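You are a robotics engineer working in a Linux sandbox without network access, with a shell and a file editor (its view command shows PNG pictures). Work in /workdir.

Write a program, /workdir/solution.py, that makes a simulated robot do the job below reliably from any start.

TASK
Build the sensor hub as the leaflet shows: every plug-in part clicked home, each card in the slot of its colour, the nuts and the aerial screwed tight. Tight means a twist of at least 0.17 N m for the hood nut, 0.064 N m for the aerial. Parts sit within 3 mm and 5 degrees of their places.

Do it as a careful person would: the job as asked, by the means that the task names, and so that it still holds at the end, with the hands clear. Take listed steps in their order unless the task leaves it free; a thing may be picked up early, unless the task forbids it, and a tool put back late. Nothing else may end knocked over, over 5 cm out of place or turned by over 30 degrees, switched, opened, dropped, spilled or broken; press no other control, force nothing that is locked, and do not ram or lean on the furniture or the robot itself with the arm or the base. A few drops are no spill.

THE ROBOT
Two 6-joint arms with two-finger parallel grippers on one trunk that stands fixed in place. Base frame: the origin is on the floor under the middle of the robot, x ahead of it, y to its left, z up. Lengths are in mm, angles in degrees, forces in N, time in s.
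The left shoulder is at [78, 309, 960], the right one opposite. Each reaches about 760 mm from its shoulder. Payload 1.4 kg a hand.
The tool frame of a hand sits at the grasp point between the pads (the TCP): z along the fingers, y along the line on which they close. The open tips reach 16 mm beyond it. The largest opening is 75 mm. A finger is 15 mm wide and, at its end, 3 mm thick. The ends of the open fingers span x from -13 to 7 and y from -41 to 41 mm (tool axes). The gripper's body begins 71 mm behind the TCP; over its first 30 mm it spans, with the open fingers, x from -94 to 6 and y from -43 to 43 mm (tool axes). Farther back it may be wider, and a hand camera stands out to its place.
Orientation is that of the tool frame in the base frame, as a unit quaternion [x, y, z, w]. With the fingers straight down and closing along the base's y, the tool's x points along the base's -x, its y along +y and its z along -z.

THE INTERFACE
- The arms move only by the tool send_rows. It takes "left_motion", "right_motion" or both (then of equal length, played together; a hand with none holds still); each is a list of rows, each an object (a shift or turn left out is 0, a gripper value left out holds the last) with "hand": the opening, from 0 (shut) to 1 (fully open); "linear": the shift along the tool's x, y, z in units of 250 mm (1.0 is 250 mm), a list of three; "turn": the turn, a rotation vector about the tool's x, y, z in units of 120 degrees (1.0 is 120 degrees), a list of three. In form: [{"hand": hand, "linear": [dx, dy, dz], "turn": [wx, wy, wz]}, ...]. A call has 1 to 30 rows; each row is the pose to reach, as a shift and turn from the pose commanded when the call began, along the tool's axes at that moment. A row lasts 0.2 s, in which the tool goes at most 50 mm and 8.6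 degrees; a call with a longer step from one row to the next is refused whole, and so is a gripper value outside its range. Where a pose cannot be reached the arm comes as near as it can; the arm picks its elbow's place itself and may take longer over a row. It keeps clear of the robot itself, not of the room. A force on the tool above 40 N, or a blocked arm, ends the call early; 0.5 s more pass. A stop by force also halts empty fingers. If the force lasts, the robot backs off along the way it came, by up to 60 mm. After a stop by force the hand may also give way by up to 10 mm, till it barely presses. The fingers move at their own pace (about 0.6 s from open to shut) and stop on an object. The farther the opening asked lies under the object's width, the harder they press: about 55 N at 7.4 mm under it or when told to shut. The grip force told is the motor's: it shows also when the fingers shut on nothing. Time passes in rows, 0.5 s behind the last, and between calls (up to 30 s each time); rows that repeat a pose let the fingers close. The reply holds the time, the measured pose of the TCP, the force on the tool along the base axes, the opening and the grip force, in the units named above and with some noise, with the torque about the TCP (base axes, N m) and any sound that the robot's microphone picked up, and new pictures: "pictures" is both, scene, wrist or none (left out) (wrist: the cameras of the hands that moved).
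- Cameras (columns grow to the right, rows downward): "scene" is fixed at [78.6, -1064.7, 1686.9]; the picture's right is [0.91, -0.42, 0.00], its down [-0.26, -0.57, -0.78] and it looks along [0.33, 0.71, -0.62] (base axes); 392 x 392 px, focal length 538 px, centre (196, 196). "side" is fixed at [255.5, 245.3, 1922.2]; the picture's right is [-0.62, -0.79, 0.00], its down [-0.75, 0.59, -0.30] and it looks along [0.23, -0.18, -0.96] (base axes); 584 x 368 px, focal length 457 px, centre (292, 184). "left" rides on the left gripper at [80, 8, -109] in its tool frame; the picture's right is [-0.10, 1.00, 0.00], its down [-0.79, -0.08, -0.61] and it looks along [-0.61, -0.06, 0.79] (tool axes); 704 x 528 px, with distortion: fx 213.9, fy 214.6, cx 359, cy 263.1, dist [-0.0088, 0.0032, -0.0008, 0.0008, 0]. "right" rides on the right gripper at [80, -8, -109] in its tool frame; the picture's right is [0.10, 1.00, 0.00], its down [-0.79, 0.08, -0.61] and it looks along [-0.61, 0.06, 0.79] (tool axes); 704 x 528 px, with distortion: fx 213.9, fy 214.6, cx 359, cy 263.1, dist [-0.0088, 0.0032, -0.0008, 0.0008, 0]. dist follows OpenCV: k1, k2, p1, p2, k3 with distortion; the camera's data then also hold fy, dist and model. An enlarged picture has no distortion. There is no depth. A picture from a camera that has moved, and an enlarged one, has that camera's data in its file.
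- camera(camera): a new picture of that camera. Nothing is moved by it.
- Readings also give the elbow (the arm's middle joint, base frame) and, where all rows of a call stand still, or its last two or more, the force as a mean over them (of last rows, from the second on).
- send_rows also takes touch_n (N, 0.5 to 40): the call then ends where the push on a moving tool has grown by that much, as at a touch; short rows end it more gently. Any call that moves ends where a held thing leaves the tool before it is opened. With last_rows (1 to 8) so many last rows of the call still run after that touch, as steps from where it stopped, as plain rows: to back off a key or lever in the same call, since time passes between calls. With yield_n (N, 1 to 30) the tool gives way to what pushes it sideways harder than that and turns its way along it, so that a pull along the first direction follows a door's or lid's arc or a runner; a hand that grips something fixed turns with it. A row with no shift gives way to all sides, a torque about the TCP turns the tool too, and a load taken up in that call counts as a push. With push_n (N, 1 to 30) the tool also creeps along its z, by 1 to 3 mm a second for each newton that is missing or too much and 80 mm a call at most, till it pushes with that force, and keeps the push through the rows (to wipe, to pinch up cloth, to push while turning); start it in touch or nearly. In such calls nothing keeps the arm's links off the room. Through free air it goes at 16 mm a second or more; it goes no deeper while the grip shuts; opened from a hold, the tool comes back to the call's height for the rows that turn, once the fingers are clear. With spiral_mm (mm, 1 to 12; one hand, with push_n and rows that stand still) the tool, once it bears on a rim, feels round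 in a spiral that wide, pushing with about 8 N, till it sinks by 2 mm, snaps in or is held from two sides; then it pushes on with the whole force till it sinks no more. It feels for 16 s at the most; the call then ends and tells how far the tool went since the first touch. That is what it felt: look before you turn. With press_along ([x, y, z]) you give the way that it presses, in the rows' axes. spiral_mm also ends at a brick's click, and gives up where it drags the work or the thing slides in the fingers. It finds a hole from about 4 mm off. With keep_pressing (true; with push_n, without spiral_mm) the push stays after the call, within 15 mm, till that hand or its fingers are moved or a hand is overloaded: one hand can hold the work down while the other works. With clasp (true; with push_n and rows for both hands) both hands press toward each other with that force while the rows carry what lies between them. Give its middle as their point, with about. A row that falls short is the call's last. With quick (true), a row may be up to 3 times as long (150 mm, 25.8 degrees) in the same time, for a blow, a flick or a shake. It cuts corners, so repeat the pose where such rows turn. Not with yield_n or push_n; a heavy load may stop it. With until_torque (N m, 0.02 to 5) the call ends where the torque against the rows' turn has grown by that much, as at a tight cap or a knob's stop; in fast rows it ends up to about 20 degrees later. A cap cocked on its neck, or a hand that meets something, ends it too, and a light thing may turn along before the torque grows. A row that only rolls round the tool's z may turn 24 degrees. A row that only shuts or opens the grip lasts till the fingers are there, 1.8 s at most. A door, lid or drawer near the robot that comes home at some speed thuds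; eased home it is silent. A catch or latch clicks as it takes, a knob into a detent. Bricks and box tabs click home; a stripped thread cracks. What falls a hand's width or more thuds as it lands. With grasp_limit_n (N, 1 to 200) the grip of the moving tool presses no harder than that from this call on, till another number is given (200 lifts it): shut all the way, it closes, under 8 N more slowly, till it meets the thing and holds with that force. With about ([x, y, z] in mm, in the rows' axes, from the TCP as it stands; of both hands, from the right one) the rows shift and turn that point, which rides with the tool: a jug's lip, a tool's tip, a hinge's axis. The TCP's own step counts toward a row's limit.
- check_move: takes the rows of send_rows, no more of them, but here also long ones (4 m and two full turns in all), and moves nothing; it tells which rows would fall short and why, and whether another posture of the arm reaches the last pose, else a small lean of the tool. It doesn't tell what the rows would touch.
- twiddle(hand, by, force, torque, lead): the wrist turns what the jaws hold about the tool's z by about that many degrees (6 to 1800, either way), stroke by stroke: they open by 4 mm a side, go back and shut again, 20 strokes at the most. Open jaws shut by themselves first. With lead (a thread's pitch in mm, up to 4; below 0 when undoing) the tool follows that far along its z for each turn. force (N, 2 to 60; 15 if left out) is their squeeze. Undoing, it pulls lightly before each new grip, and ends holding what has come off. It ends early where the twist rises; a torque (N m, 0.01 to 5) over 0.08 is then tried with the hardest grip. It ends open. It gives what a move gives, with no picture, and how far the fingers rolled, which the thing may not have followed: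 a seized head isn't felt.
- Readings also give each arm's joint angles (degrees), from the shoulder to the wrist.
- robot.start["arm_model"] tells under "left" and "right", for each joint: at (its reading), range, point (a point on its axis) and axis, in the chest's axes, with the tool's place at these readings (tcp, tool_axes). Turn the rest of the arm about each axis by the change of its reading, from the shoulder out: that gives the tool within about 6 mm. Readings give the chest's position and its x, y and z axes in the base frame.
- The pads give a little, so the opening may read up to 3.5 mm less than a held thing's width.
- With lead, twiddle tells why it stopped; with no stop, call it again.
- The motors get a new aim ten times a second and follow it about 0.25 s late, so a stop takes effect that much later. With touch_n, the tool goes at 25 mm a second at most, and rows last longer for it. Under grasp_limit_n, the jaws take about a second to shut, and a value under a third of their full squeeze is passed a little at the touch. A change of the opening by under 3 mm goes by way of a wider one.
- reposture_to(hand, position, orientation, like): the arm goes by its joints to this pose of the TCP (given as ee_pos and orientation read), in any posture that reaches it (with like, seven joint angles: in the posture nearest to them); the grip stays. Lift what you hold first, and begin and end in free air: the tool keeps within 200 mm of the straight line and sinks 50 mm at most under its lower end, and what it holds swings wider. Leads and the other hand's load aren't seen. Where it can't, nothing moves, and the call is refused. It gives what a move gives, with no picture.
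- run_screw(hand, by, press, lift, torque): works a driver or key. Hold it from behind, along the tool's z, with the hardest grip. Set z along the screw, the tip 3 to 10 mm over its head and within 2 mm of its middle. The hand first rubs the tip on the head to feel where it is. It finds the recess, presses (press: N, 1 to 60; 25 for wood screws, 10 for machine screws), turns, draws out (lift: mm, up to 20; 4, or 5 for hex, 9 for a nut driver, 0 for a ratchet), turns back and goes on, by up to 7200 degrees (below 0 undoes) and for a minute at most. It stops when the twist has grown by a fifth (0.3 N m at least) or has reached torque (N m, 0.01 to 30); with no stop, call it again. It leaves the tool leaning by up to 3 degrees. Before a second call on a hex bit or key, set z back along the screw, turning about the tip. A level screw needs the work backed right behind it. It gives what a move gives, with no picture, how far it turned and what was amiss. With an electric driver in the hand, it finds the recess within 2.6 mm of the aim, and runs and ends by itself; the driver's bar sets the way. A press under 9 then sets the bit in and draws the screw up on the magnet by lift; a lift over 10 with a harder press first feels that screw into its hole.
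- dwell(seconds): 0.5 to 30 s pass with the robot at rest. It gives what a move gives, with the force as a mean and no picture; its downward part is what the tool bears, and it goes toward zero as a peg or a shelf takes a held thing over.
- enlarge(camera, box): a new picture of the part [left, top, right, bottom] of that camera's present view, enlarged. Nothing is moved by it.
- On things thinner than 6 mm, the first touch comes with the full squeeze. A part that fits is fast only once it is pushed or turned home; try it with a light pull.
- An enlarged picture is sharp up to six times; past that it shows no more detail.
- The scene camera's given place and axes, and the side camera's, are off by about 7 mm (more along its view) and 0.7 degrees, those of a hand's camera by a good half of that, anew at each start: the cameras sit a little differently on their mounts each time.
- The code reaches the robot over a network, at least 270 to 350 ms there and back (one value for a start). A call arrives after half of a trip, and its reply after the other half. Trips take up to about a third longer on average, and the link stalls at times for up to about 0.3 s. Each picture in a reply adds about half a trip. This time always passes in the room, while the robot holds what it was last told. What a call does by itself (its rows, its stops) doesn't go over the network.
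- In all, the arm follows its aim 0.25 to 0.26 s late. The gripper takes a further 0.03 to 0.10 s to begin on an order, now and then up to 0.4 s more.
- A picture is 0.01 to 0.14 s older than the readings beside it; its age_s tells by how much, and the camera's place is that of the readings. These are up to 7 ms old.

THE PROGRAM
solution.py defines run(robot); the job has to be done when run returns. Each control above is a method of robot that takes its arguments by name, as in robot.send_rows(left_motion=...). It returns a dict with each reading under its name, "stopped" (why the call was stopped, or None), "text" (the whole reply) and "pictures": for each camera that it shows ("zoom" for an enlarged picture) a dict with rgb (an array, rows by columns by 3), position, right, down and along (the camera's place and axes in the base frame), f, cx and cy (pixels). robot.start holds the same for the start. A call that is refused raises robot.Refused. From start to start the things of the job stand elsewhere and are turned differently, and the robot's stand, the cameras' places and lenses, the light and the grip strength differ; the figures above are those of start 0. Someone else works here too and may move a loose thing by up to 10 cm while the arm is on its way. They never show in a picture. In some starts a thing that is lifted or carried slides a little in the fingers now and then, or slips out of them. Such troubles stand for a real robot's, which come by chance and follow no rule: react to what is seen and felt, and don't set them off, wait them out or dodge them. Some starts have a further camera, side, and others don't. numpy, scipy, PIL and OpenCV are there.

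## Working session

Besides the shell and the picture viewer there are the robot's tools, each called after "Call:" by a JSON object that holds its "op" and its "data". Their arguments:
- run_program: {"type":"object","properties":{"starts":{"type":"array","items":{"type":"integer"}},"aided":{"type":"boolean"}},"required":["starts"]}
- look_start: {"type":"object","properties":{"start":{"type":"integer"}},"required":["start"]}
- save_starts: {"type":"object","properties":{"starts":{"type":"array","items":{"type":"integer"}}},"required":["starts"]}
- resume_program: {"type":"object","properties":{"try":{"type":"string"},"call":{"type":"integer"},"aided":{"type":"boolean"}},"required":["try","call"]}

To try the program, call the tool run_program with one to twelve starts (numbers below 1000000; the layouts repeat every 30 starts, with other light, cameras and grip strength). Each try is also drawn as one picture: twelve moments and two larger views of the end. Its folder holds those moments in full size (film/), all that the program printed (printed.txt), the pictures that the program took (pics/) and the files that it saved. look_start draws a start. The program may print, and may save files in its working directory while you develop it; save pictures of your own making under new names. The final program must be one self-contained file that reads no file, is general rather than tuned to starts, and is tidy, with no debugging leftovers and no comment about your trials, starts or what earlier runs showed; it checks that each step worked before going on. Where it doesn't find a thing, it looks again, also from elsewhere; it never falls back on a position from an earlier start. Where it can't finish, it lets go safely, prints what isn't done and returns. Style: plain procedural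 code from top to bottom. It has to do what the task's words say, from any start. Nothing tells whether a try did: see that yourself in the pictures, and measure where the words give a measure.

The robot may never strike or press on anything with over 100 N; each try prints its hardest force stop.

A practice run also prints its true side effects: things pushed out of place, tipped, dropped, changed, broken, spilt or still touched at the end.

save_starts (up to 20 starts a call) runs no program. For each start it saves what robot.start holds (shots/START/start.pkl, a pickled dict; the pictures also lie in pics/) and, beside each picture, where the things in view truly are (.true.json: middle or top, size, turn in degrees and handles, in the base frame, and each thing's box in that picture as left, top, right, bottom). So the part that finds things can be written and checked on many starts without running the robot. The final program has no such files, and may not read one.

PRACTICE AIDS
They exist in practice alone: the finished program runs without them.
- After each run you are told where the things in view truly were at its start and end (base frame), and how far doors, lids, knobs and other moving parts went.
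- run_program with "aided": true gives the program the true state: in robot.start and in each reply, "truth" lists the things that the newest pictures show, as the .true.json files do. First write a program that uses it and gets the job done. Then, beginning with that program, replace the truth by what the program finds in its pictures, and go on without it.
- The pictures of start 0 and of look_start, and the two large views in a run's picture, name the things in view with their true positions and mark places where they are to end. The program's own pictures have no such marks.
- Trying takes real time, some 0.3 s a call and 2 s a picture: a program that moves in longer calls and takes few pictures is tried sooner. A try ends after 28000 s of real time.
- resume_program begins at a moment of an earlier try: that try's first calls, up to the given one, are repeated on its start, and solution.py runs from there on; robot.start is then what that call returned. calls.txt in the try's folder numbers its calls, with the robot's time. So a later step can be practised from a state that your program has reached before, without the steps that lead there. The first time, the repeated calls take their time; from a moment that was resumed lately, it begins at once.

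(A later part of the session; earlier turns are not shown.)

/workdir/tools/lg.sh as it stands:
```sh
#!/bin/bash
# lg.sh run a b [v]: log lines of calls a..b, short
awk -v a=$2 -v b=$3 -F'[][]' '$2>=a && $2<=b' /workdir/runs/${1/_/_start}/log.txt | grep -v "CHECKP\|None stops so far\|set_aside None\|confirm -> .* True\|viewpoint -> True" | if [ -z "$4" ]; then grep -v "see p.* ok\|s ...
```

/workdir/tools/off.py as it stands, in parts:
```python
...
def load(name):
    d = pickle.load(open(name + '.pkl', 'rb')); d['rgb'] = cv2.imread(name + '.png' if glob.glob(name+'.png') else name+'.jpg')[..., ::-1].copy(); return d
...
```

```bash
cd /workdir; export OMP_NUM_THREADS=1 OPENBLAS_NUM_THREADS=1; cat > tools/raw.py <<'E'
# raw.py run l|r a b: readings of the calls a..b
import pickle,sys,re,numpy as np
np.set_printoptions(suppress=True,linewidth=200)
c=pickle.load(open('/workdir/runs/%s/calls.pkl'%sys.argv[1].replace('_','_start'),'rb')); h={'l':'left','r':'right'}[sys.argv[2]]
for n in range(int(sys.argv[3]),int(sys.argv[4])+1):
    name,arg,rep,ex=c[n-1]
    if name=='enlarge': continue
    print(re.sub(r' +',' ',f"{n} {name[:4]} t{rep['time']:.0f} {np.round(rep[h+'_ee_pos'],1)} F{np.round(rep[h+'_contact_force']).astype(int)} Tz{rep[h+'_wrist_torque'][2]} w{rep[h+'_grip_width']} g{rep[h+'_grasp_force']:.0f} q6 {ex[h]['q'][5]:.1f} lag {ex[h]['aim'][5]-ex[h]['q'][5]:.1f} {(rep['stopped'] or '')[11:50]}"))
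E
python3 tools/raw.py 025_245 l 270 292; echo; python3 tools/raw.py 025_249 l 263 294; ls runs/025_start245/p03[6-9]*.jpg | head -3
```

```text
270 send t516 [439.8 121.5 849.6] F[0 1 3] Tz-0.05 w22.0 g33 q6 113.5 lag 0.1 
271 send t520 [437.9 118.2 848. ] F[2 0 1] Tz0.06 w21.6 g32 q6 -110.1 lag -0.9 
272 send t521 [436.9 118.5 846.9] F[ 1 -1 -1] Tz0.01 w48.4 g0 q6 -110.3 lag -0.7 
273 send t525 [438.8 121.3 855.2] F[-2 2 -1] Tz-0.07 w48.4 g0 q6 113.8 lag 0.3 
274 send t526 [438.2 121.9 847.1] F[-1 1 0] Tz0.05 w48.4 g0 q6 113.3 lag -0.2 
275 send t528 [439.6 121.8 847.3] F[-2 1 0] Tz0.04 w22.5 g32 q6 113.3 lag -0.2 
276 send t532 [441.4 100.6 844.6] F[-2 1 0] Tz0.0 w0.0 g43 q6 -51.5 lag -59.5 row 12 (left hand): the held thing left
277 send t533 [441.9 100.8 846.2] F[ 0 1 -1] Tz-0.06 w49.5 g0 q6 -51.5 lag -59.5 
278 repo t534 [441.7 99.9 846.6] F[0 1 1] Tz0.0 w49.5 g0 q6 -51.5 lag 0.0 
279 send t537 [438.5 121.5 856.1] F[0 1 0] Tz0.04 w49.5 g0 q6 113.8 lag 0.3 
280 send t539 [438.7 121.4 849. ] F[0 0 2] Tz0.03 w49.5 g0 q6 113.2 lag -0.4 
281 send t541 [439.6 121. 847.2] F[-2 -1 0] Tz-0.04 w22.7 g32 q6 112.9 lag -0.1 
282 send t544 [439.8 123.8 846.4] F[-2 1 1] Tz0.05 w21.6 g32 q6 104.0 lag -1.0 
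283 send t546 [457.1 125.3 842.7] F[0 0 0] Tz0.0 w0.0 g0 q6 43.4 lag -154.4 row 7 (left hand): the held thing left 
284 send t547 [454. 125.7 842.8] F[ 0 0 -1] Tz-0.02 w49.3 g0 q6 43.4 lag -154.4 
285 repo t548 [454.5 126.2 842.5] F[-1 1 0] Tz-0.02 w49.3 g0 q6 43.3 lag 0.1 
286 send t550 [438.7 122.4 856.8] F[3 0 0] Tz-0.03 w49.3 g0 q6 113.6 lag 0.5 
287 send t552 [439.9 121.6 849.6] F[-2 1 0] Tz0.01 w49.3 g0 q6 113.5 lag 0.1 
288 send t554 [439.6 120.8 848.4] F[-1 0 1] Tz-0.04 w23.2 g33 q6 113.6 lag -0.0 
289 send t556 [440.2 123.7 847.9] F[ 0 -1 2] Tz0.05 w21.8 g31 q6 104.0 lag -1.0 
290 send t559 [457.7 118.4 844.8] F[-2 -1 0] Tz-0.01 w0.1 g43 q6 29.3 lag -140.3 row 7 (left hand): the held thing left 
291 send t560 [453.8 120.1 843.1] F[ 0 -1 0] Tz0.01 w48.8 g0 q6 29.4 lag -140.4 
292 repo t561 [453.6 119.4 843.1] F[0 1 0] Tz0.04 w48.8 g0 q6 29.4 lag 0.0 

263 send t514 [442.7 328. 839.6] F[0 1 2] Tz-0.01 w23.1 g34 q6 113.7 lag -0.4 
264 send t518 [447.4 324.4 840.3] F[ 1 -1 3] Tz0.05 w23.1 g34 q6 -112.8 lag -0.9 
265 send t519 [445.3 324.9 838.9] F[ 1 -1 0] Tz0.0 w48.1 g0 q6 -113.3 lag -0.4 
266 send t523 [444.7 327.6 847.7] F[2 1 0] Tz-0.02 w48.1 g0 q6 114.2 lag 0.4 
267 send t524 [441.8 326.8 838.5] F[0 0 0] Tz-0.05 w48.1 g0 q6 114.6 lag 0.5 
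268 send t526 [442.7 327.9 838.1] F[-1 0 0] Tz0.0 w23.2 g34 q6 114.9 lag 0.2 
269 send t528 [443.2 329.9 838.1] F[2 0 2] Tz-0.05 w23.2 g34 q6 100.5 lag -214.2 row 4 (left hand): the torque grew by t
270 send t529 [442.9 329.8 837.3] F[1 0 0] Tz-0.01 w48.0 g0 q6 100.5 lag -214.2 
271 repo t530 [442.8 329.6 837.3] F[-1 0 1] Tz0.0 w48.0 g0 q6 100.4 lag 0.1 
272 send t531 [444.7 326.9 847.7] F[3 1 0] Tz-0.02 w48.0 g0 q6 114.1 lag 0.5 
273 send t533 [442.8 327.2 840.4] F[0 0 0] Tz0.0 w48.0 g0 q6 114.6 lag 0.6 
274 send t535 [442.9 327.4 840. ] F[-2 0 1] Tz0.0 w21.8 g34 q6 115.0 lag 0.2 
275 send t537 [443. 329.3 840.1] F[ 2 -1 0] Tz0.07 w21.8 g34 q6 104.3 lag -1.0 
276 send t540 [447.4 324.9 840.9] F[ 1 -1 2] Tz0.15 w21.7 g34 q6 -112.2 lag -1.5 
277 send t542 [445.4 324.9 839.1] F[2 0 0] Tz0.02 w47.6 g0 q6 -113.0 lag -0.7 
278 send t546 [443. 327. 847.3] F[2 0 1] Tz0.0 w47.6 g0 q6 114.6 lag 0.0 
279 send t547 [442.8 327.3 841.3] F[-1 -1 0] Tz0.0 w47.6 g0 q6 114.3 lag -0.4 
280 send t549 [443.6 327.2 839.1] F[1 0 2] Tz-0.02 w22.6 g34 q6 114.2 lag -0.3 
281 send t551 [464.5 329.9 839.7] F[-1 0 0] Tz0.0 w0.0 g23 q6 5.8 lag -119.5 row 9 (left hand): the held thing left 
282 send t553 [463.3 328.1 839.4] F[2 0 1] Tz-0.02 w48.3 g0 q6 5.8 lag -119.5 
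283 repo t554 [463.8 326.3 839.1] F[-1 0 0] Tz-0.02 w48.3 g0 q6 5.8 lag -0.0 
284 send t557 [442.7 327.5 847.1] F[3 0 0] Tz-0.03 w48.3 g0 q6 114.3 lag 0.3 
285 send t558 [442. 328. 838.9] F[-3 -1 0] Tz0.04 w48.3 g0 q6 113.8 lag -0.2 
286 send t560 [442.8 327.4 838.9] F[-3 0 1] Tz0.14 w22.7 g34 q6 113.9 lag -0.3 
287 send t562 [441.8 330.2 838.7] F[-2 -1 -1] Tz0.4 w23.3 g36 q6 106.4 lag -3.1 
288 send t563 [440.8 329.7 838.8] F[-1 -1 2] Tz0.01 w48.1 g0 q6 104.1 lag -0.8 
289 send t565 [443.5 329. 848.7] F[3 0 0] Tz-0.01 w48.1 g0 q6 114.0 lag 0.6 
290 send t566 [442.1 329. 837.7] F[ 0 -1 0] Tz-0.02 w48.1 g0 q6 113.9 lag 0.1 
291 send t568 [442.6 328.2 839.3] F[ 3 1 -1] Tz0.04 w48.1 g0 q6 113.4 lag -0.3 
292 send t569 [443.4 326.6 839.4] F[ 2 0 -1] Tz0.16 w22.8 g35 q6 113.3 lag -0.2 
293 send t571 [442.9 328.4 838.5] F[ 0 -1 0] Tz0.4 w23.0 g38 q6 106.9 lag -3.6 
294 send t573 [439.6 328. 836.7] F[-2 -1 1] Tz0.05 w31.9 g0 q6 104.3 lag -1.0 
runs/025_start245/p0368.jpg
runs/025_start245/p0370.jpg
runs/025_start245/p0377.jpg
```

```bash
cd /workdir; export OMP_NUM_THREADS=1 OPENBLAS_NUM_THREADS=1; for f in runs/02[345]_start*/log.txt; do grep -A12 -E "pick (left|right) nut" $f | grep -E "close_on" | sed -E 's/.*-> (\w+) width ([0-9.]+).*/\2/' ; done | sort -n | tr '\n' ' '; echo; python3 - <<'E'
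import pickle,re,numpy as np
for run,h,a,b in (('025_start245','left',224,366),('025_start249','left',330,466),('025_start252','left',310,442),('025_start256','left',165,246),('025_start256','right',275,410)):
    c=pickle.load(open(f'/workdir/runs/{run}/calls.pkl','rb')); out=[]; closed=False
    for n in range(a,b):
        name,arg,rep,ex=c[n-1]
        if name!='send_rows': continue
        w=rep[h+'_grip_width']; lag=ex[h]['aim'][5]-ex[h]['q'][5]
        if 'grasp_limit_n' in arg and w<30: out.append(f'| {w}'); closed=True
        elif closed and w<30: out.append(f"{'F' if arg.get('quick') else 's'}{w}"+(f"({abs(rep[h+'_wrist_torque'][2]):.2f})" if not rep['stopped'] else 'TQ' if 'torque' in rep['stopped'] else 'LEFT'))
        else: closed=False
    print(run,h,' '.join(out))
E
```

```text
21.2 21.2 21.3 21.3 21.3 21.4 21.6 21.6 21.6 21.6 21.6 21.6 21.7 21.7 21.7 21.7 21.7 21.7 21.7 21.7 21.7 21.8 21.8 21.8 21.9 21.9 21.9 21.9 22.2 22.2 22.3 22.3 22.3 22.3 22.4 22.4 22.4 22.5 22.6 22.7 22.7 22.7 22.8 22.8 22.8 22.8 22.8 22.9 22.9 22.9 22.9 22.9 22.9 22.9 22.9 22.9 23.0 23.0 23.0 23.0 23.1 23.1 23.1 23.1 23.1 23.1 23.2 23.2 23.2 23.2 23.2 23.2 23.2 23.3 23.4 23.4 
025_start245 left | 23.0 F22.8(0.08) | 23.4 F23.4(0.05) | 22.8 F22.9(0.01) | 22.3 F22.3(0.05) | 22.7 F22.6(0.03) | 23.2 F23.2(0.06) | 22.8 F22.8(0.03) | 22.5 F22.3(0.06) | 22.0 F21.6(0.06) | 22.5 F0.0LEFT | 22.7 s21.6(0.05) F0.0LEFT | 23.2 s21.8(0.05) F0.1LEFT | 23.1 s22.1(0.11) F0.0LEFT | 22.6 s22.1(0.07) F0.0LEFT | 23.2 s22.1(0.07) F0.2LEFT | 22.9 s21.9(0.02) F0.0LEFT | 23.1 s22.3(0.06) F0.0LEFT | 23.1 s22.3(0.05) F0.1LEFT | 23.0 s22.3(0.07) F0.0LEFT | 23.1 s22.2(0.02) F0.0LEFT | 23.4 s22.0(0.02) F0.0LEFT
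025_start249 left | 23.4 F23.1(0.04) | 22.6 F22.6(0.07) | 22.0 F22.0(0.03) | 22.8 F22.6(0.03) | 23.4 F23.4(0.06) | 23.3 F23.3(0.08) | 22.8 F22.4(0.08) | 22.8 F21.8(0.02) | 22.7 F22.8(0.06) | 23.3 F0.1LEFT | 23.2 s22.1(0.03) F0.0LEFT | 23.2 s22.6(0.07) F0.1LEFT | 23.4 s23.1(0.19) F0.0LEFT | 23.2 s22.9(0.12) F0.0LEFT | 23.6 s23.0(0.20) F0.0LEFT | 23.4 s22.9(0.22) F0.0LEFT | 23.2 s22.9(0.17) F0.0LEFT | 23.2 s23.4(0.15) | 23.0 s23.3(0.22)
025_start252 left | 23.0 F23.0(0.04) | 23.2 F23.2(0.06) | 22.0 F22.0(0.06) | 22.8 F22.0(0.03) | 22.8 F22.8(0.07) | 23.1 F23.1(0.05) | 22.8 F22.7(0.09) | 21.8 F21.8(0.10) | 22.7 F21.7(0.00) | 23.3 F0.0LEFT | 23.0 s21.8(0.10) F0.1LEFT | 23.0 s21.9(0.03) F0.0LEFT | 23.4 s23.2(0.13) F0.2LEFT | 23.1 s23.3(0.13) F0.1LEFT | 23.0 s23.1(0.12) | 23.2 s23.1(0.13) F0.0LEFT | 23.6 s23.5(0.12) F21.7(0.09) | 23.3 F0.0LEFT | 23.6 s23.2(0.16) F0.1LEFT | 23.3 s23.1(0.19) F0.0LEFT | 22.9 s23.2(0.19) F0.1LEFT
025_start256 left | 21.4 F21.4(0.04) | 23.1 F21.8(0.07) | 23.2 F21.8(0.01) | 23.1 F22.1(0.06) | 23.1 F21.6(0.06) | 22.9 F22.1(0.06) | 22.7 F22.0(0.01) | 23.0 F23.0(0.01) | 23.5 F23.5TQ | 22.7 s22.7(0.01) F22.6(0.06) | 23.3 F0.0LEFT | 22.7 s23.2(0.32) | 22.1 s23.0(0.46)
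025_start256 right | 23.0 F22.7(0.07) | 23.2 F23.1(0.02) | 23.1 F23.1(0.07) | 21.9 F21.9(0.04) | 22.8 F22.0(0.06) | 22.9 F22.0(0.04) | 22.7 F22.7(0.08) | 23.0 F23.0(0.04) | 23.1 F21.8(0.14) | 22.8 F0.2LEFT | 22.9 s21.6(0.10) F0.0LEFT | 22.6 s21.8(0.08) F0.1LEFT | 22.6 s21.8(0.17) F0.2LEFT | 23.0 s21.8(0.05) F0.1LEFT | 22.7 s21.8(0.05) F0.3LEFT | 22.6 s21.9(0.02) F0.4LEFT | 22.7 s22.1(0.03) F0.1LEFT | 23.1 s21.8(0.09) F0.0LEFT | 22.7 s22.0(0.02) F0.0LEFT | 22.9 s21.9(0.01) F0.0LEFT
```

```bash
cd /workdir; export OMP_NUM_THREADS=1 OPENBLAS_NUM_THREADS=1; W=200 tools/lg.sh 025_249 484 541 | grep -v -E "see p|settle" | cut -c1-170; python3 tools/raw.py 025_249 l 510 525; W=200 tools/lg.sh 025_256 500 560 | grep -v -E "see p|settle" | cut -c1-170;  W=200 tools/lg.sh 025_252 160 212 | grep -v -E "see p" | cut -c1-150
```

```text
[484] t942 pick left aerial fit w15 open31 tilt1 at [442.3 -7.9 739.4] y-163.6 l0.8 q[43 60 65 55 89 -102]
[493] t966 pick -> True width 14.8
[493] t966 line_up left aerial goal [447.1 124.3 826.5] y-89.6 l0.3
[500] t986 line_up -> ['left', 'right'] [1 0.1 14.9 0.1 0.3 158.2] q[20 36 83 62 94 107]
[508] t998 bear -> [1.5 7.7 0.6] F[-2 0 5]
[508] t998 lower_in -> [1.3 -0.7 3.2 -0.5 -0.7 158.9]
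[511] t1003 is_caught True span 4.2 [1.3 -0.7 3.2] [-1.7 0.1 3.3] [2.4 -0.8 3.8] [-0.1 -0 3.5]
[511] NOTE tug4.2h3.5
[513] t1003 has_entered -> aerial True [-0.5 -0.2 3.6 2.2 -0.5 159.1]
[513] t1003 screw_home range [165 -70]
[516] t1015 twist_of -> 0.07 lag [-0.4 -0.4 0.9 -0.5 0.3 -0.8] F[2 -2 1] T[0.0, -0.01, 0.03] z [450.3 124.5 854.9] w 15.0 g 30.7
[523] t1027 screw_home -> False
[525] t1030 lose aerial [452 123 870]
[540] recog p540 aerial 2 YES [549 100 749] 145 94 0.5s
[540] t1055 lose aerial [549 100 749]
510 send t1002 [445. 124.1 850.4] F[3 2 6] Tz-0.02 w14.8 g59 q6 108.1 lag 0.6 
511 send t1003 [445.9 126.6 850.3] F[-1 0 1] Tz0.03 w14.8 g59 q6 107.4 lag -0.6 
514 send t1010 [445.9 126.5 850.2] F[-1 1 4] Tz0.07 w14.8 g59 q6 107.4 lag -0.6 
515 send t1011 [445.8 126.7 850.1] F[-3 0 2] Tz0.0 w15.0 g31 q6 107.1 lag -0.3 
516 send t1015 [452.4 125.4 851.9] F[ 2 -2 1] Tz0.03 w15.0 g31 q6 -112.4 lag -0.8 
517 send t1016 [450.6 126.6 849.3] F[ 1 -1 0] Tz0.02 w41.1 g0 q6 -112.8 lag -0.5 
518 send t1020 [446.5 125.7 855.1] F[ 3 -1 -1] Tz-0.04 w41.1 g0 q6 112.9 lag 0.3 
519 send t1021 [447.9 125.7 852.8] F[-4 1 3] Tz-0.01 w41.1 g0 q6 112.8 lag 0.1 
520 send t1022 [448. 126.1 852.8] F[-2 1 3] Tz-0.02 w41.1 g0 q6 112.8 lag 0.0 
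521 send t1024 [448.1 126.1 852.9] F[-2 1 3] Tz-0.01 w41.1 g0 q6 112.8 lag 0.0 
522 send t1026 [453.3 125.9 852.7] F[-1 1 0] Tz-0.01 w0.0 g2 q6 113.0 lag -0.2 
523 send t1027 [451.4 126.4 852.2] F[-1 1 3] Tz0.04 w25.0 g0 q6 113.0 lag -0.2 
524 send t1029 [451.3 127.1 852.8] F[-1 0 2] Tz0.0 w29.1 g0 q6 112.7 lag 0.3 
525 send t1030 [450.2 127.6 895.8] F[ 0 0 -1] Tz0.02 w29.1 g0 q6 112.6 lag 0.1 
[505] t1002 bear -> [0.8 6.2 0.3] F[1 2 7]
[505] t1002 lower_in -> [0.7 0.4 1.7 0.1 0.3 -131 ]
[508] t1008 is_caught True span 4.3 [0.7 0.4 1.7] [-1.7 -1.8 1.8] [1.6 0.9 2.3] [-0.1 -1.3 1.4]
[508] NOTE tug4.3h1.4
[510] t1008 has_entered -> aerial True [0.5 0.2 2.6 0.3 -0.2 -130.9]
[510] t1008 screw_home range [235 0]
[513] t1020 twist_of -> -0.02 lag [0.1 -0.1 0.3 -0.2 -0 0.3] F[4 2 2] T[-0.16, 0.17, 0.06] z [455.6 -88.5 849.7] w 14.9 g 31.1
[518] t1033 twist_of -> 0.03 lag [0.2 -0.7 0.9 -0.6 -0.3 0.6] F[2 -1 3] T[-0.06, -0.2, 0.06] z [455.7 -89 847.3] w 15.1 g 29.3
[523] t1046 twist_of -> 0.01 lag [0.2 -0.6 1 -0.9 -0.4 0.5] F[-0 -1 2] T[-0.02, -0.15, 0.05] z [455.8 -89.2 849.1] w 14.7 g 29.3
[528] t1058 twist_of -> 0.07 lag [0.2 -0.6 0.5 -0.3 -0.6 0.8] F[2 0 1] T[-0.12, -0.15, 0.05] z [455.6 -89.9 846.6] w 14.3 g 29.4
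[533] t1070 twist_of -> 0.17 lag [0.2 -0.6 0.9 -0.7 -0.3 1.4] F[3 1 1] T[-0.07, -0.03, 0.14] z [455.6 -89.4 848.9] w 14.8 g 26.4
[539] t1083 twist_of -> 0.15 lag [0.2 1.3 -0.1 0.2 -0.6 1.3] F[-2 -2 0] T[0.05, -0.04, 0.07] z [455.4 -89.6 848 ] w 14.6 g 28.2
[544] t1091 twist_of -> 0.13 lag [0 1.4 -0.4 -0.3 -0.7 1.2] F[1 0 2] T[-0.12, 0.04, 0.18] z [455.9 -88.4 847.6] w 14.8 g 27.9
[545] t1092 screw_home -> True
[547] t1095 do_job -> aerial DONE=True cpu 130
[160] t303 settle -> [1.2 -0.7 0.4] F[0 -1 1]
[161] t305 bear -> [0.7 2.4 0.1] F[0 0 4]
[164] t308 pick right hood fit w56 open72 tilt44 at [690.3 -391.1 739.5] y74.8 l0.3 q[-7 57 64 14 97 3]
[167] t316 settle -> [2.2 0.6 0.2] F[1 0 0]
[169] t318 settle -> [1.2 0.2 0.4] F[-4 0 1]
[171] t321 pick -> True width 55.6
[171] t321 put_down right [586 -388 740] y60.0 l0.0
[174] t325 settle -> [2.7 -0.3 0.8] F[-0 -0 -1]
[175] t327 bear -> [1.9 3.2 0.3] F[-0 0 1]
[178] t330 pick right hood fit w18 open34 tilt0 at [585 -389.1 739.9] y59.6 l0.3 q[-14 61 48 70 92 103]
[181] t338 settle -> [1.3 -2 0.3] F[-3 0 0]
[184] t341 settle -> [1.6 -2.3 0.7] F[-2 1 0]
[186] t344 pick -> True width 17.5
[186] t344 line_up right hood goal [458.3 -25.2 758.3] y-89.4 l0.1
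[195] t367 settle -> [22.8 -7.5 3.4] F[3 5 -1]
[198] t371 settle -> [24.5 4.9 4.4] F[2 6 -1]
[198] t371 line_up -> ['right', 'left'] [-21.7 7 26.9 1.5 4.1 0.4] q[41 59 42 76 90 -54]
[201] t374 settle -> [22 4.8 4.2] F[-4 0 -2]
[202] t377 bear -> [24 7.4 4.2] F[3 6 6]
[202] t377 lower_in -> [-22.8 7.2 7.5 1.9 3.7 0.3]
[204] t377 has_entered -> hood False [-20.4 7.1 8.9 1.8 2.1 0.5]
[208] t384 settle -> [20.2 6.1 3.6] F[2 5 -2]
[209] t387 bear -> [22.6 8.3 3.9] F[1 5 6]
[209] t387 lower_in -> [-21.3 7.5 8.3 2.2 3.1 0.8]
[211] t387 has_entered -> hood False [-20.3 7.5 9 2.2 2.1 0.9]
```

```bash
cd /workdir; export OMP_NUM_THREADS=1 OPENBLAS_NUM_THREADS=1; for f in /tmp/mk/out_*.txt; do echo "$(basename $f): $(tail -n 3 $f | cut -c1-700)"; done; python3 tools/hv.py 025_249 aerial 506 513 35 6; cp v/a.png v/b.png; python3 tools/hv.py 025_256 aerial 503 510 35 6; python3 - <<'E'
import cv2,numpy as np
a,b=cv2.imread('/workdir/v/b.png'),cv2.imread('/workdir/v/a.png'); w=max(a.shape[1],b.shape[1])
cv2.imwrite('/workdir/v/a.png',np.vstack([np.pad(x,((0,0),(0,w-x.shape[1]),(0,0))) for x in (a,b)]))
E
```

```text
out_*.txt: tail: cannot open '/tmp/mk/out_*.txt' for reading: No such file or directory
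```

View /workdir/v/a.png

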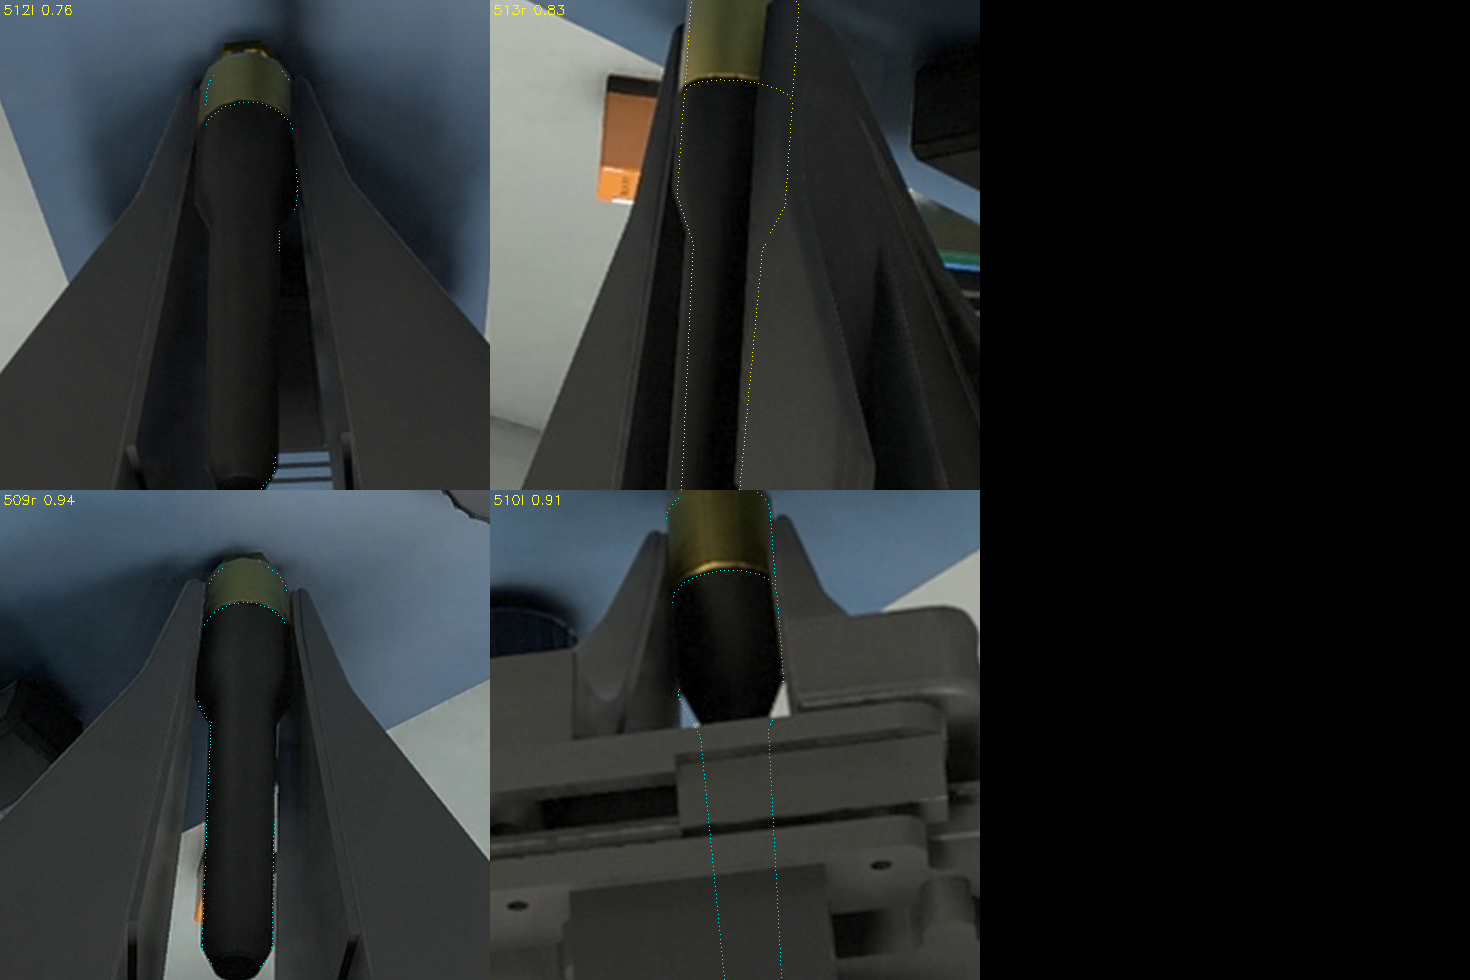

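```bash
cd /workdir; cat bgmock.sh; ls /tmp/mk* 2>&1 | head; cat ana/mock.py
```

```text
#!/bin/bash
# bgmock.sh run... : mock of a frozen copy of src in the background, results in /tmp/mk/out_*.txt
export OMP_NUM_THREADS=1 OPENBLAS_NUM_THREADS=1; rm -rf /tmp/mk; mkdir /tmp/mk; cp -r /workdir/src /tmp/mk/
sed "s#^exec(src(.*#exec(''.join(open(f).read() for f in sorted(glob.glob('/tmp/mk/src/[a-y]_*.py'))))#" /workdir/ana/mock.py > /tmp/mk/mock.py
printf '%s\n' "$@" | nohup setsid xargs -P 2 -I{} sh -c 'python3 /tmp/mk/mock.py -c {} > /tmp/mk/out_{}.txt 2>&1' > /dev/null 2>&1 &
mock.py
src
# kinematic dry run of the whole program from a surveyed state: ana/mock.py run...
import sys,time; sys.path.insert(0,'/workdir/tools'); from off import *
exec(src(*sorted(f[9:] for f in glob.glob('/workdir/src/[a-y]_*.py'))))
V='-v' in sys.argv
class Fake:
    Refused=type('Refused',(Exception,),{})
    def __init__(s): s.q={h:ARMS[h]['q'].copy() for h in HANDS}; s.w={h:75 for h in HANDS}; s.t=0; s.n=0; s.pics=0; s.next={}; s.worst=(99,'')
    def reply(s,text=''):
        s.n+=1; s.t+=.85; r={'text':text,'stopped':None}
        for h in HANDS: r.update({h+'_ee_pos':apply(shoulder(h),chain(h,s.q[h])[:3,3]),h+'_joint angles':np.insert(s.q[h],2,0),h+'_grip_width':s.w[h]})
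        return r
    def reposture_to(s,**k): return s.reply()
    def twiddle(s,hand,**k): s.t+=60; return s.reply('the twist rose')
    def send_rows(s,**k):
        for h in HANDS:
            rows=k.get(h+'_motion')
            if rows:
                assert len(rows)<=30; n=len(rows); last=np.eye(4)
                for r in rows:
                    P=from_twist(np.r_[np.array(r.get('linear',(0,0,0)))*250,np.array(r.get('turn',(0,0,0)))*120]); d=twist(inv(last)@P); last=P
                    assert k.get('quick') or norm(d[:3])<=50 and norm(d[3:])<=8.6,d
                    if 'hand' in r: s.w[h]=r['hand']*75 if r['hand']>0 else s.next.get(h,10)
                if 'linear' in rows[0] and not PUSH[0]: s.q[h]=np.clip(NEXTQ.pop(h,ARMS[h]['aim']),LOWEST,HIGHEST)
        s.t+=.2*n; return s.reply('heard: snap' if PUSH[0] else '')
PUSH=[0]; LOG=[]
def say(*a): LOG.append(' '.join(map(str,a))); V and print(f'  {R.t:.0f}',*a)
def snap(hand,p,m=0): R.pics+=1; R.t+=.8; return {}
def register(*a,**k): return True
def confirm(h,t): R.pics+=1; return True
def discover(h):
    R.pics+=1
    for t in THINGS: t['found']='anchor' in t
def survey(done,views=None): return []
def look_round(*a): pass
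def wrapf(name,f): 
    g=globals()[name]; globals()[name]=lambda *a,**k: f(g,*a,**k)
def f(g,hand,thing,hold): R.next[hand]=hold['width']-1; r=g(hand,thing,hold); R.next.pop(hand); return r
wrapf('close_on',f)
def f(g,*a): PUSH[0]=1; r=g(*a); PUSH[0]=0; return r
wrapf('push_home',f)
def f(g,hand,pose,*a,**k): r=g(hand,pose,*a,**k); R.q[hand]=np.clip(joints_for(hand,pose),LOWEST,HIGHEST); take_readings(R.reply()); return r
wrapf('bear',f)
def f(g,hand,path,*a,**k): NEXTQ[hand]=path[-1]; return g(hand,path,*a,**k)
NEXTQ={}
wrapf('leading',f)
def f(g,hand,job,tool):
    c=g(hand,job,tool); k=job['kind']; gap=min(clearance(gripper(ARMS[hand]['width']),tool(RIMS[k][0]-1,leaning(k,c[0],o)),obstacles(),5) for o in (0,3.5)); gap<2.5 and say(f'gap{gap:.1f}'); return c
wrapf('roomy_corners',f)
def is_caught(*a): R.t+=6; return True
def doubt_of(t): return 1
def f(g,hand,job): r=turning_range(hand,job); say(f'S{np.ptp(r) if len(r) else 0}'); R.t+=150; return True
wrapf('screw_home',f)
def tl(P): return f"{180-lean_of(P):.0f}"
def f(g,hand,thing,hold):
    P=pose_of(thing)@hold['pose']; say(f"{thing['kind']}:{hand[0]}{hold['use'][0]}{tl(P)}/{hold['width']:.0f}"+(f" at {place_of(thing).round()} open {hold['opening']-hold['width']:.0f} q {joints_for(hand,P).round()}" if V else '')); return g(hand,thing,hold)
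wrapf('pick',f)
def f(g,hand,spot): say('>'+(f'{spot[:2,3].round()} {joints_for(hand,spot@inv(own_pose(ARMS[hand]["held"]))).round()}' if V else '')); return g(hand,spot)
wrapf('put_down',f)
def f(g,giver,job):
    r=g(giver,job); say(f"H{'' if r else 'FAIL'}{tl(inv(own_pose(the(job['kind']))))}/{ARMS[OTHER[giver]].get('hold',{}).get('width')}"); return r
wrapf('hand_over',f)
def f(g,way): a=pose_of(the('chassis')); g(way); b=pose_of(the('chassis')); say(f"DRAG{a[:2,3].round()}{yaw_of(a):.0f}>{b[:2,3].round()}{yaw_of(b):.0f}({hub_cost(*b[:2,3],yaw_of(b)):.1f})")
wrapf('drag',f)
def f(g,hand,goal):
    path=g(hand,goal); qs=np.concatenate([np.linspace(a,b,8) for a,b in zip([ARMS[hand]['q']]+path,path)]); cloud=np.concatenate([obstacles(),arm_points(OTHER[hand])]); L=load_of(hand)
    gap=min(clearance(L,tool_pose(hand,q),cloud,10) for q in qs[::2]) if '-c' in sys.argv else 9
    if gap<2: say(f'!route{gap:.0f}')
    return path
wrapf('route',f)
def f(g,*a,**k): r=g(*a,**k); r is None and say('!noview'); return r
wrapf('viewpoint',f)
for run in [a for a in sys.argv[1:] if a[0]!='-']:
    run=run.replace('_','_start'); w,a,t,_=pickle.load(open(sorted(glob.glob(f'/workdir/runs/{run}/ck_[rs][eu]*.pkl'))[0],'rb'))
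    WORLD.clear(); WORLD.update(w,kept=[]); ARMS.update(a); THINGS[:]=t; LOG.clear(); t0=time.time()
    for h in HANDS: ARMS[h].update(q=joints_for(h,PARKED[h]),synced=False,width=75,stuck=np.zeros(6))
    for j in JOBS: j['done']=False
    R=WORLD['robot']=Fake(); place_chassis()
    for job in JOBS:
        do_job(job)
        if not job['done']: say('NOT:'+job['kind']+('' if all('anchor' in t for t in things_of(job['kind'])) else '(unseen)'))
        if not job['done'] and job['kind'] in BIG: ARMS['left']['held']=None; set_pose(the(job['kind']),goal_of(job),np.zeros(6),home=True)
    print(run,f'cpu {time.time()-t0:.0f} time {R.t:.0f} calls {R.n} pics {R.pics}',' '.join(LOG) if not V else '')
```

```bash
cd /workdir; cat src/i_find.py
```

```text
# ---------------------------------------------------------------- finding the things

# Per material: the range of hue (degrees), of saturation, and of brightness against the table's.
LOOKS = {'pcb': (135, 175, 0.3, 1, 0.1, 3), 'hood': (195, 235, 0.3, 1, 0.1, 3), 'gold': (33, 58, 0.45, 1, 0.35, 3),
         'blue': (200, 235, 0.4, 1, 0.25, 3), 'yellow': (33, 62, 0.27, 1, 0.45, 3), 'red': (-18, 10, 0.25, 1, 0.25, 3),
         'orange': (11, 36, 0.45, 1, 0.35, 3), 'purple': (-105, -60, 0.25, 1, 0.2, 3), 'green': (100, 148, 0.28, 1, 0.25, 3),
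         'cream': (25, 70, 0.11, 0.45, 0.55, 3), 'black': (-180, 360, 0, 0.45, 0, 0.6)}
MAIN = {'board': 'pcb', 'hood': 'hood', 'relay': 'orange', 'fuse': 'purple', 'terminal': 'green', 'flex': 'cream',
        'aerial': 'black', 'nut': 'black', **{colour: colour for colour in CARDS}}
BIG = ('chassis', 'board', 'hood')
RAISED = {'board': 5, 'aerial': 3}
WIDE = (152, 0, 566, 310.5)
SURVEY = [(480, 50, 960, -15, 24), (330, 50, 975, -20, 2), (350, 260, 975, -5, -2), (530, 270, 960, -5, 22),
          (500, 470, 960, 10, 20), (350, 490, 975, 15, 1)]
SECOND_SURVEY = [(430, -40, 980, -50, 15), (300, 130, 960, 30, -10), (330, 400, 960, -40, -5), (560, 130, 920, 10, 35),
                 (580, 380, 920, -25, 35), (330, 600, 960, -10, 0)]
GRID = np.stack(np.meshgrid(np.arange(150, 950, 4.0), np.arange(-800, 800, 4.0), [TABLE], indexing='ij'), -1)[:, :, 0]


def resting_poses(kind):
    """The ways in which a thing can rest on the table, upright first."""
    turns = [turn(0, 0, 0)]
    if kind in CARDS:
        turns += [turn(0, side * angle, 0) for angle in (81, 62, 40, 100, 135) for side in (-1, 1)] + [turn(180, 0, 0)]
    elif kind in ('nut', 'aerial'):
        turns += [turn(0, 90, 0)]
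    elif kind in SOCKETS:
        turns += [turn(0, 90, 0), turn(0, -90, 0), turn(-90, 0, 0), turn(90, 0, 0), turn(180, 0, 0)]
    return [shift(0, 0, TABLE - apply(pose, CORNERS[kind])[:, 2].min()) @ pose @ shift(*-MIDDLES[kind][:2], 0) for pose in turns]


def on_level(picture, pixels, height, view=None):
    """Where the rays through the pixels meet a level plane."""
    camera = camera_pose(picture['hand'], picture['q']) if view is None else inv(view)
    ray = rays(picture, pixels) @ camera[:3, :3].T
    return camera[:3, 3] + ray * (height - camera[2, 3]) / np.minimum(ray[..., 2:], -0.05)


def pixels_of(picture, points):
    return project(picture, apply(inv(camera_pose(picture['hand'], picture['q'])), points))


def hues(picture):
    """Hue, saturation and brightness, with the table's colour taken as a grey of brightness 1."""
    image = cv2.GaussianBlur(np.asarray(picture['rgb'], np.float32), (0, 0), 0.8)
    spots = pixels_of(picture, GRID[55:150:2, 90:330:2])
    inside = in_frame(picture, spots)
    table = np.median(sample(image, spots)[inside] if inside.sum() > 20 else image.reshape(-1, 3), 0)
    return cv2.cvtColor(image / table.astype(np.float32), cv2.COLOR_RGB2HSV)


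def blobs(colours, material):
    """The convex hulls of the patches that have a material's colour."""
    low, high, pale, deep, dark, light = LOOKS[material]
    hue, saturation, brightness = np.moveaxis(colours, -1, 0)
    mask = ((hue - low) % 360 < high - low) & (saturation >= pale) & (saturation <= deep) & (brightness > dark) & (brightness < light)
    mask = cv2.morphologyEx(mask.astype(np.uint8), cv2.MORPH_OPEN, np.ones((2, 2), np.uint8))
    mask = cv2.morphologyEx(mask, cv2.MORPH_CLOSE, np.ones((3, 3), np.uint8))
    return [cv2.convexHull(c).astype(np.float32)[:, 0] for c in cv2.findContours(mask, cv2.RETR_EXTERNAL, cv2.CHAIN_APPROX_SIMPLE)[0]
            if cv2.contourArea(c) > 12]


def centroid(polygon):
    moments = cv2.moments(polygon)
    return vec(moments['m10'], moments['m01']) / max(moments['m00'], 1e-6)


def stands_free(colours, hull):
    """Whether mostly bare table lies round a patch."""
    middle = centroid(hull)
    ring = np.concatenate([np.linspace(a, b, int(norm(a - b) / 2) + 1) for a, b in zip(hull, np.roll(hull, 1, 0))])
    _, saturation, brightness = sample(colours, (ring + 6 * unit(ring - middle))[None])[0].T
    return ((saturation < 0.1) & (brightness > 0.6)).mean() > 0.4


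def covering(picture, view, points, pose, hull):
    """Shifts a pose on its level till its points' outline lies on a patch. Gives how well they overlap, and the pose."""
    height, width = picture['rgb'].shape[:2]
    border, area = np.float32([(0, 0), (width, 0), (width, height), (0, height)]), cv2.contourArea(hull)
    middle = apply(pose, points.mean(0))
    target = on_level(picture, centroid(hull), middle[2], view)
    pose = shift(*target - middle) @ pose
    for _ in range(3):
        drawn = cv2.convexHull(project(picture, apply(view @ pose, points)).astype(np.float32))
        shown, part = cv2.intersectConvexConvex(drawn, border)
        if shown < 0.6 * cv2.contourArea(drawn) or not 0.3 < shown / area < 3:
            return -1 * (not 0.15 < shown / area < 6), pose
        pose = shift(*target - on_level(picture, centroid(part), middle[2], view)) @ pose
    common = cv2.intersectConvexConvex(part, hull)[0]
    return common / (area + shown - common), pose


def silhouette_poses(picture, kind, hull):
    """The resting poses in which a thing's main colour best covers a patch."""
    points = np.concatenate([body['points'] for body in SHAPES[kind] if MATERIALS[body['material']] == MAIN[kind]])
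    view, options = inv(camera_pose(picture['hand'], picture['q'])), []
    for number, rest in enumerate(resting_poses(kind)):
        rest = shift(0, 0, RAISED.get(kind, 0)) @ rest
        if covering(picture, view, points, rest, hull)[0] >= 0:
            yaws = range(0, 1 if kind in ('nut', 'aerial') and number == 0 else 360, 12)
            ranked = [covering(picture, view, points, turn(0, 0, yaw) @ rest, hull) for yaw in yaws]
            peaks = maximum_filter1d([overlap for overlap, _ in ranked], 5, mode='wrap')
            options += [(overlap + 0.15 * (number == 0 and kind not in CARDS), overlap, pose)
                        for (overlap, pose), peak in zip(ranked, peaks) if overlap == peak > 0.55]
    options = [option[1:] for option in sorted(options, key=lambda option: -option[0])[:12]]
    if kind in CARDS:
        for step in (12, 12, 8, 8, 4, 4):
            tips = [shift(*MIDDLES[kind]) @ turn(*step * way) @ shift(*-MIDDLES[kind]) for way in np.vstack([np.eye(3), -np.eye(3)])]
            options = [max([option] + [covering(picture, view, points, option[1] @ tip, hull) for tip in tips], key=first) for option in options]
    return [pose for _, pose in options]


def standoff_poses(picture, colours):
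    """The chassis's poses that put most of its brass standoffs on brass-coloured spots."""
    spots = np.array([on_level(picture, centroid(hull), TABLE + PLATE + 5)[:2] @ (1, 1j) for hull in blobs(colours, 'gold')
                      if cv2.contourArea(hull) < 500])
    pattern, options = np.array(STANDOFFS) @ (1, 1j), []
    for (a, b), (c, d) in itertools.product(itertools.combinations(spots, 2), itertools.permutations(pattern, 2)):
        if abs(c - d) > 100 and abs(abs(a - b) / abs(c - d) - 1) < 0.12:
            rate = (b - a) / (d - c)
            misses = np.abs((a + rate * (pattern - c))[:, None] - spots).min(1)
            middle = a - rate * c
            options.append((np.clip(misses, 0, 12).sum(), upright(middle.real, middle.imag, TABLE, np.degrees(np.angle(rate)))))
    best = [pose for miss, pose in sorted(options, key=first)[:1] if miss < 42]
    return best + [pose @ turn(0, 0, 180) for pose in best]


def slot_poses(picture, colours):
    """The board's poses that put its blue, yellow and red slots on a row of patches of these colours."""
    spots = [[on_level(picture, centroid(hull), TABLE + 14)[:2] @ (1, 1j) for hull in blobs(colours, colour)
              if cv2.contourArea(hull) > 200] for colour in CARDS]
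    rows = [(abs(abs(red - blue) - 56) + abs(blue + red - 2 * yellow), (blue + yellow + red) / 3, red - blue)
            for blue, yellow, red in itertools.product(*spots)]
    return [upright(middle.real, middle.imag, TABLE + 12, np.degrees(np.angle(way)) + extra) @ inv(shift(*PLACES['yellow'][0], 0))
            for miss, middle, way in sorted(rows, key=first)[:1] if miss < 25 for extra in (0, -8, 8)]


def looseness(kind):
    """How far a thing that rests somewhere may be from one of its resting poses."""
    return vec(10, 10, 4, 10, 10, 10) if kind in CARDS + ('board',) else vec(10, 10, 2, 2, 2, 10) if kind == 'aerial' \
        else vec(10, 10, 0.4, 0.3, 0.3, 10)


def best_match(picture, thing, poses):
    """Fits a thing to a picture from each of the poses. Gives the best fit's score, its pose as seen, and where it began."""
    kind, others, fits = thing['kind'], scenery(picture, thing), [(0, None, None)]
    camera, rates = linearised(lambda: camera_pose(picture['hand'], picture['q']), SLOTS[picture['hand']])
    doubt = np.sqrt(np.diag(rates @ WORLD['spread'] @ rates.T))
    slack = np.hypot(looseness(kind), vec(0, 0, 3 + doubt[:3].max(), *[1.5 + doubt[3:].max()] * 2, 0))
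    for pose in poses:
        axes, guess = np.kron(np.eye(2), pose[:3, :3]), inv(camera) @ pose
        search = (20 if kind in BIG else 8) * picture['f'] / guess[2, 3]
        seen, share, _, _ = fit(picture, SHAPES[kind], guess, axes.T @ np.diag(slack ** 2) @ axes, others, search)
        fits.append((support(picture, SHAPES[kind], seen, others) * (share > 0.6), seen, pose))
    return max(fits, key=first)


def recognise(picture, thing, poses):
    """Adopts the best of the fits from these poses, if it is a good one. A plug or nut is tried standing first."""
    kind = thing['kind']
    standing = [pose for pose in poses if lean_of(pose) < 1 or kind in CARDS]
    score, seen, rest = best_match(picture, thing, standing)
    if score < 12 and len(standing) < len(poses) and 'bench' in WORLD:
        lying = best_match(picture, thing, [pose for pose in poses if lean_of(pose) >= 1])
        score, seen, rest = lying if lying[0] > 1.5 * max(score, 10) else (score, seen, rest)
    if score < 8:
        return False
    if thing['found']:
        return register(picture, thing, 0.6, 40, seen)
    pose = camera_pose(picture['hand'], picture['q']) @ seen
    middle = apply(pose, MIDDLES[kind])
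    if kind not in CARDS + ('board',):
        pose = upright(*middle, yaw_of(pose @ inv(rest))) @ shift(*-apply(rest, MIDDLES[kind])) @ rest
    level = middle[2] + TABLE + RAISED.get(kind, 0) - apply(pose, CORNERS[kind])[:, 2].min()
    pose = shift(*on_level(picture, pixels_of(picture, middle), level) - middle) @ pose
    if any(norm(apply(pose, MIDDLES[kind]) - place_of(other)) < 20 for other in things_of(kind) if other['found']):
        return False
    set_pose(thing, pose, looseness(kind) * (3, 3, 1, 1, 1, 1))
    thing['found'] = register(picture, thing, 0.6, 30, seen)
    return thing['found']


def corners_of(thing):
    return apply(pose_of(thing), CORNERS[thing['kind']])


def big_poses(picture, colours, kind):
    if kind == 'chassis':
        return standoff_poses(picture, colours)
    hulls = sorted(blobs(colours, MAIN[kind]), key=cv2.contourArea)[-2:]
    return slot_poses(picture, colours) * (kind == 'board') + [pose for hull in hulls for pose in silhouette_poses(picture, kind, hull)[:4]]


def shows_bare(picture, colours, thing):
    """Whether a picture shows nothing but bare table where a thing should be."""
    pixels = pixels_of(picture, place_of(thing) + 7 * np.array(list(itertools.product((-1, 0, 1), repeat=3))))
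    _, saturation, brightness = sample(colours, pixels[None])[0].T
    return (in_frame(picture, pixels) & (saturation < 0.08) & (np.abs(brightness - 1) < 0.25)).all()


def discover(hand):
    """Looks over what the hand's camera sees, and takes a closer look at whatever may be a missing thing."""
    picture = enlarged(hand, WIDE)
    colours = hues(picture)
    for thing in sorted(things_of(*BIG), key=lambda thing: not thing['found']):
        if not thing['found'] or (in_frame(picture, pixels_of(picture, corners_of(thing))).mean() > 0.7
                                  and not register(picture, thing, 0.65, 30) and not thing['hand']):
            recognise(picture, thing, big_poses(picture, colours, thing['kind']))
    if the('chassis')['found']:
        WORLD.setdefault('back', place_of(the('chassis'))[0] + 240)
    for thing in known():
        if thing['kind'] not in BIG and not thing['home'] and not thing['hand'] and shows_bare(picture, colours, thing):
            lose(thing)
    for kind in [kind for kind in MAIN if kind not in BIG]:
        for hull in blobs(colours, MAIN[kind]):
            missing = [thing for thing in things_of(kind) if not thing['found']]
            place = on_level(picture, centroid(hull), TABLE + (6 if kind in CARDS + ('flex',) else MIDDLES[kind][2]))
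            if (missing and place[0] < WORLD.get('back', 750) and in_frame(picture, hull).all() and stands_free(colours, hull)
                    and all(norm((place_of(other) - place)[:2]) > 14 for other in known() if other['kind'] not in BIG)
                    and np.isinf(cast(picture, scenery(picture), centroid(hull)[None])[0][0])
                    and (poses := silhouette_poses(picture, kind, hull))
                    and not recognise(snap(hand, apply(poses[0], CORNERS[kind]), 15), missing[0], poses)):
                WORLD['suspects'].append((kind, place))
    return picture


def confirm(hand, thing):
    """Takes a close look at a loose thing, to see that it is still there and which way round. Else it counts as lost."""
    picture, pose, middle = snap(hand, corners_of(thing), 18), pose_of(thing), shift(*MIDDLES[thing['kind']])
    score, seen, _ = best_match(picture, thing, [pose])
    if thing['kind'] not in SYMMETRY:
        rival, turned, other = best_match(picture, thing, [pose @ middle @ turn(0, 0, 180) @ inv(middle)])
        if rival > max(1.05 * score + 2, 8):
            set_pose(thing, other, looseness(thing['kind']))
            score, seen = rival, turned
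    if score > 5 and not register(picture, thing, 0.55, 25, seen):
        loosen(thing, looseness(thing['kind']))
        score *= register(picture, thing, 0.55, 40, seen)
    if score <= 5:
        lose(thing)
    return thing['found']


def lose(thing):
    WORLD['suspects'].append((thing['kind'], place_of(thing)))
    if thing['hand']:
        ARMS[thing['hand']]['held'] = None
    thing.update(found=False, hand=None, home=False)


def survey(done, views=SURVEY):
    """Looks over the bench from one place after another, until done() holds. Gives the pictures."""
    pictures = []
    for hand, side in SIDE.items():
        for number, (x, y, z, yaw, tilt) in enumerate(views):
            if ARMS[hand]['held'] is None and not done():
                travel(hand, shift(x, side * y, z) @ pointing(side * yaw, tilt), 25 if number == 2 else 75)
                if number in (1, 2):
                    find_fingers(hand)
                pictures.append(discover(hand))
    return pictures


def look_round(kinds, done):
    """Looks from two sides at the places where things of these kinds were last seen or may have been glimpsed."""
    suspects, visited = [place for kind, place in WORLD['suspects'][::-1] if kind in kinds], []
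    WORLD['suspects'] = [suspect for suspect in WORLD['suspects'] if suspect[0] not in kinds]
    for place in suspects:
        if len(visited) < 4 and all(norm((place - other)[:2]) > 60 for other in visited):
            visited.append(place)
            hand = 'left' if place[1] > 0 else 'right'
            outward = np.degrees(np.arctan2(*(place - shoulder(hand)[:3, 3])[1::-1]))
            for aside in (-35, 35):
                pose = None if done() or ARMS[hand]['held'] else viewpoint(hand, vec(*place[:2], TABLE), 290, 25, outward + aside)
                if pose is not None:
                    travel(hand, pose, 75)
                    discover(hand)


def search(kind):
    """Looks for a loose thing of a kind, from more and more places. Tells whether one is known then."""
    def done():
        return any(thing['found'] and not thing['home'] for thing in things_of(kind))
    for views in ([], SURVEY, SECOND_SURVEY):
        survey(done, views)
        look_round([kind], done)
    return done()


# ---------------------------------------------------------------- room on the bench

def cells_of(points):
    cells = np.rint((points[..., :2] - GRID[0, 0, :2]) / 4).astype(int)
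    return np.clip(cells[..., 0], 0, GRID.shape[0] - 1), np.clip(cells[..., 1], 0, GRID.shape[1] - 1)


def footprints(outlines):
    """The cells of the grid that lie under any of some sets of points."""
    mask = np.zeros(GRID.shape[:2], np.uint8)
    for points in outlines:
        cv2.fillConvexPoly(mask, cv2.convexHull(np.stack(cells_of(points)[::-1], 1).astype(np.int32)), 1)
    return mask > 0


def distance_from(mask):
    return 4 * cv2.distanceTransform((~mask).astype(np.uint8), cv2.DIST_L2, 5)


def map_table(pictures):
    """Finds the cells of the grid where the bench would be bare, were all parts taken away."""
    bare, busy = np.zeros((2,) + GRID.shape[:2])
    for picture in pictures:
        colours, pixels = hues(picture), pixels_of(picture, GRID)
        light = cv2.GaussianBlur(np.log(colours[..., 2] + 0.05), (0, 0), 0.8)
        edges = cv2.morphologyEx(light, cv2.MORPH_GRADIENT, np.ones((3, 3), np.uint8))
        odd = cv2.dilate(((edges > 0.09) | (colours[..., 1] > 0.15) | (colours[..., 2] < 0.5)).astype(np.uint8), np.ones((3, 3), np.uint8))
        hidden = np.zeros(odd.shape, np.uint8)
        for shape, pose in scenery(picture):
            for body in shape:
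                corners = apply(pose, body['points'])
                if corners[:, 2].min() > 5:
                    cv2.fillConvexPoly(hidden, cv2.convexHull(project(picture, corners).astype(np.int32)), 1)
        seen = in_frame(picture, pixels) & (sample(cv2.dilate(hidden, np.ones((19, 19), np.uint8)), pixels) == 0)
        bare += seen & (sample(odd, pixels) == 0)
        busy += seen & (sample(odd, pixels) > 0)
    parts = distance_from(footprints(corners_of(thing) for thing in known() if thing['kind'] not in RAISED))
    hub = distance_from(footprints(corners_of(thing) for thing in known() if thing['kind'] in ('chassis', 'hood')))
    free = (bare > 1.5 * busy) | ((parts < 35) & (busy == 0)) | (hub < 10)
    _, labels, sizes, _ = cv2.connectedComponentsWithStats((~free).astype(np.uint8))
    free |= (sizes[labels, cv2.CC_STAT_AREA] < 70) & (parts < 45)
    for thing in known():
        if thing['kind'] in RAISED:
            free &= distance_from(footprints([corners_of(thing)])) > (12 if thing['kind'] == 'board' else 28)
    labels = cv2.connectedComponents((distance_from(~free) > 6).astype(np.uint8), connectivity=4)[1]
    WORLD['bench'] = distance_from(labels == np.bincount(labels[(hub < 100) & (labels > 0)]).argmax()) < 6
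```

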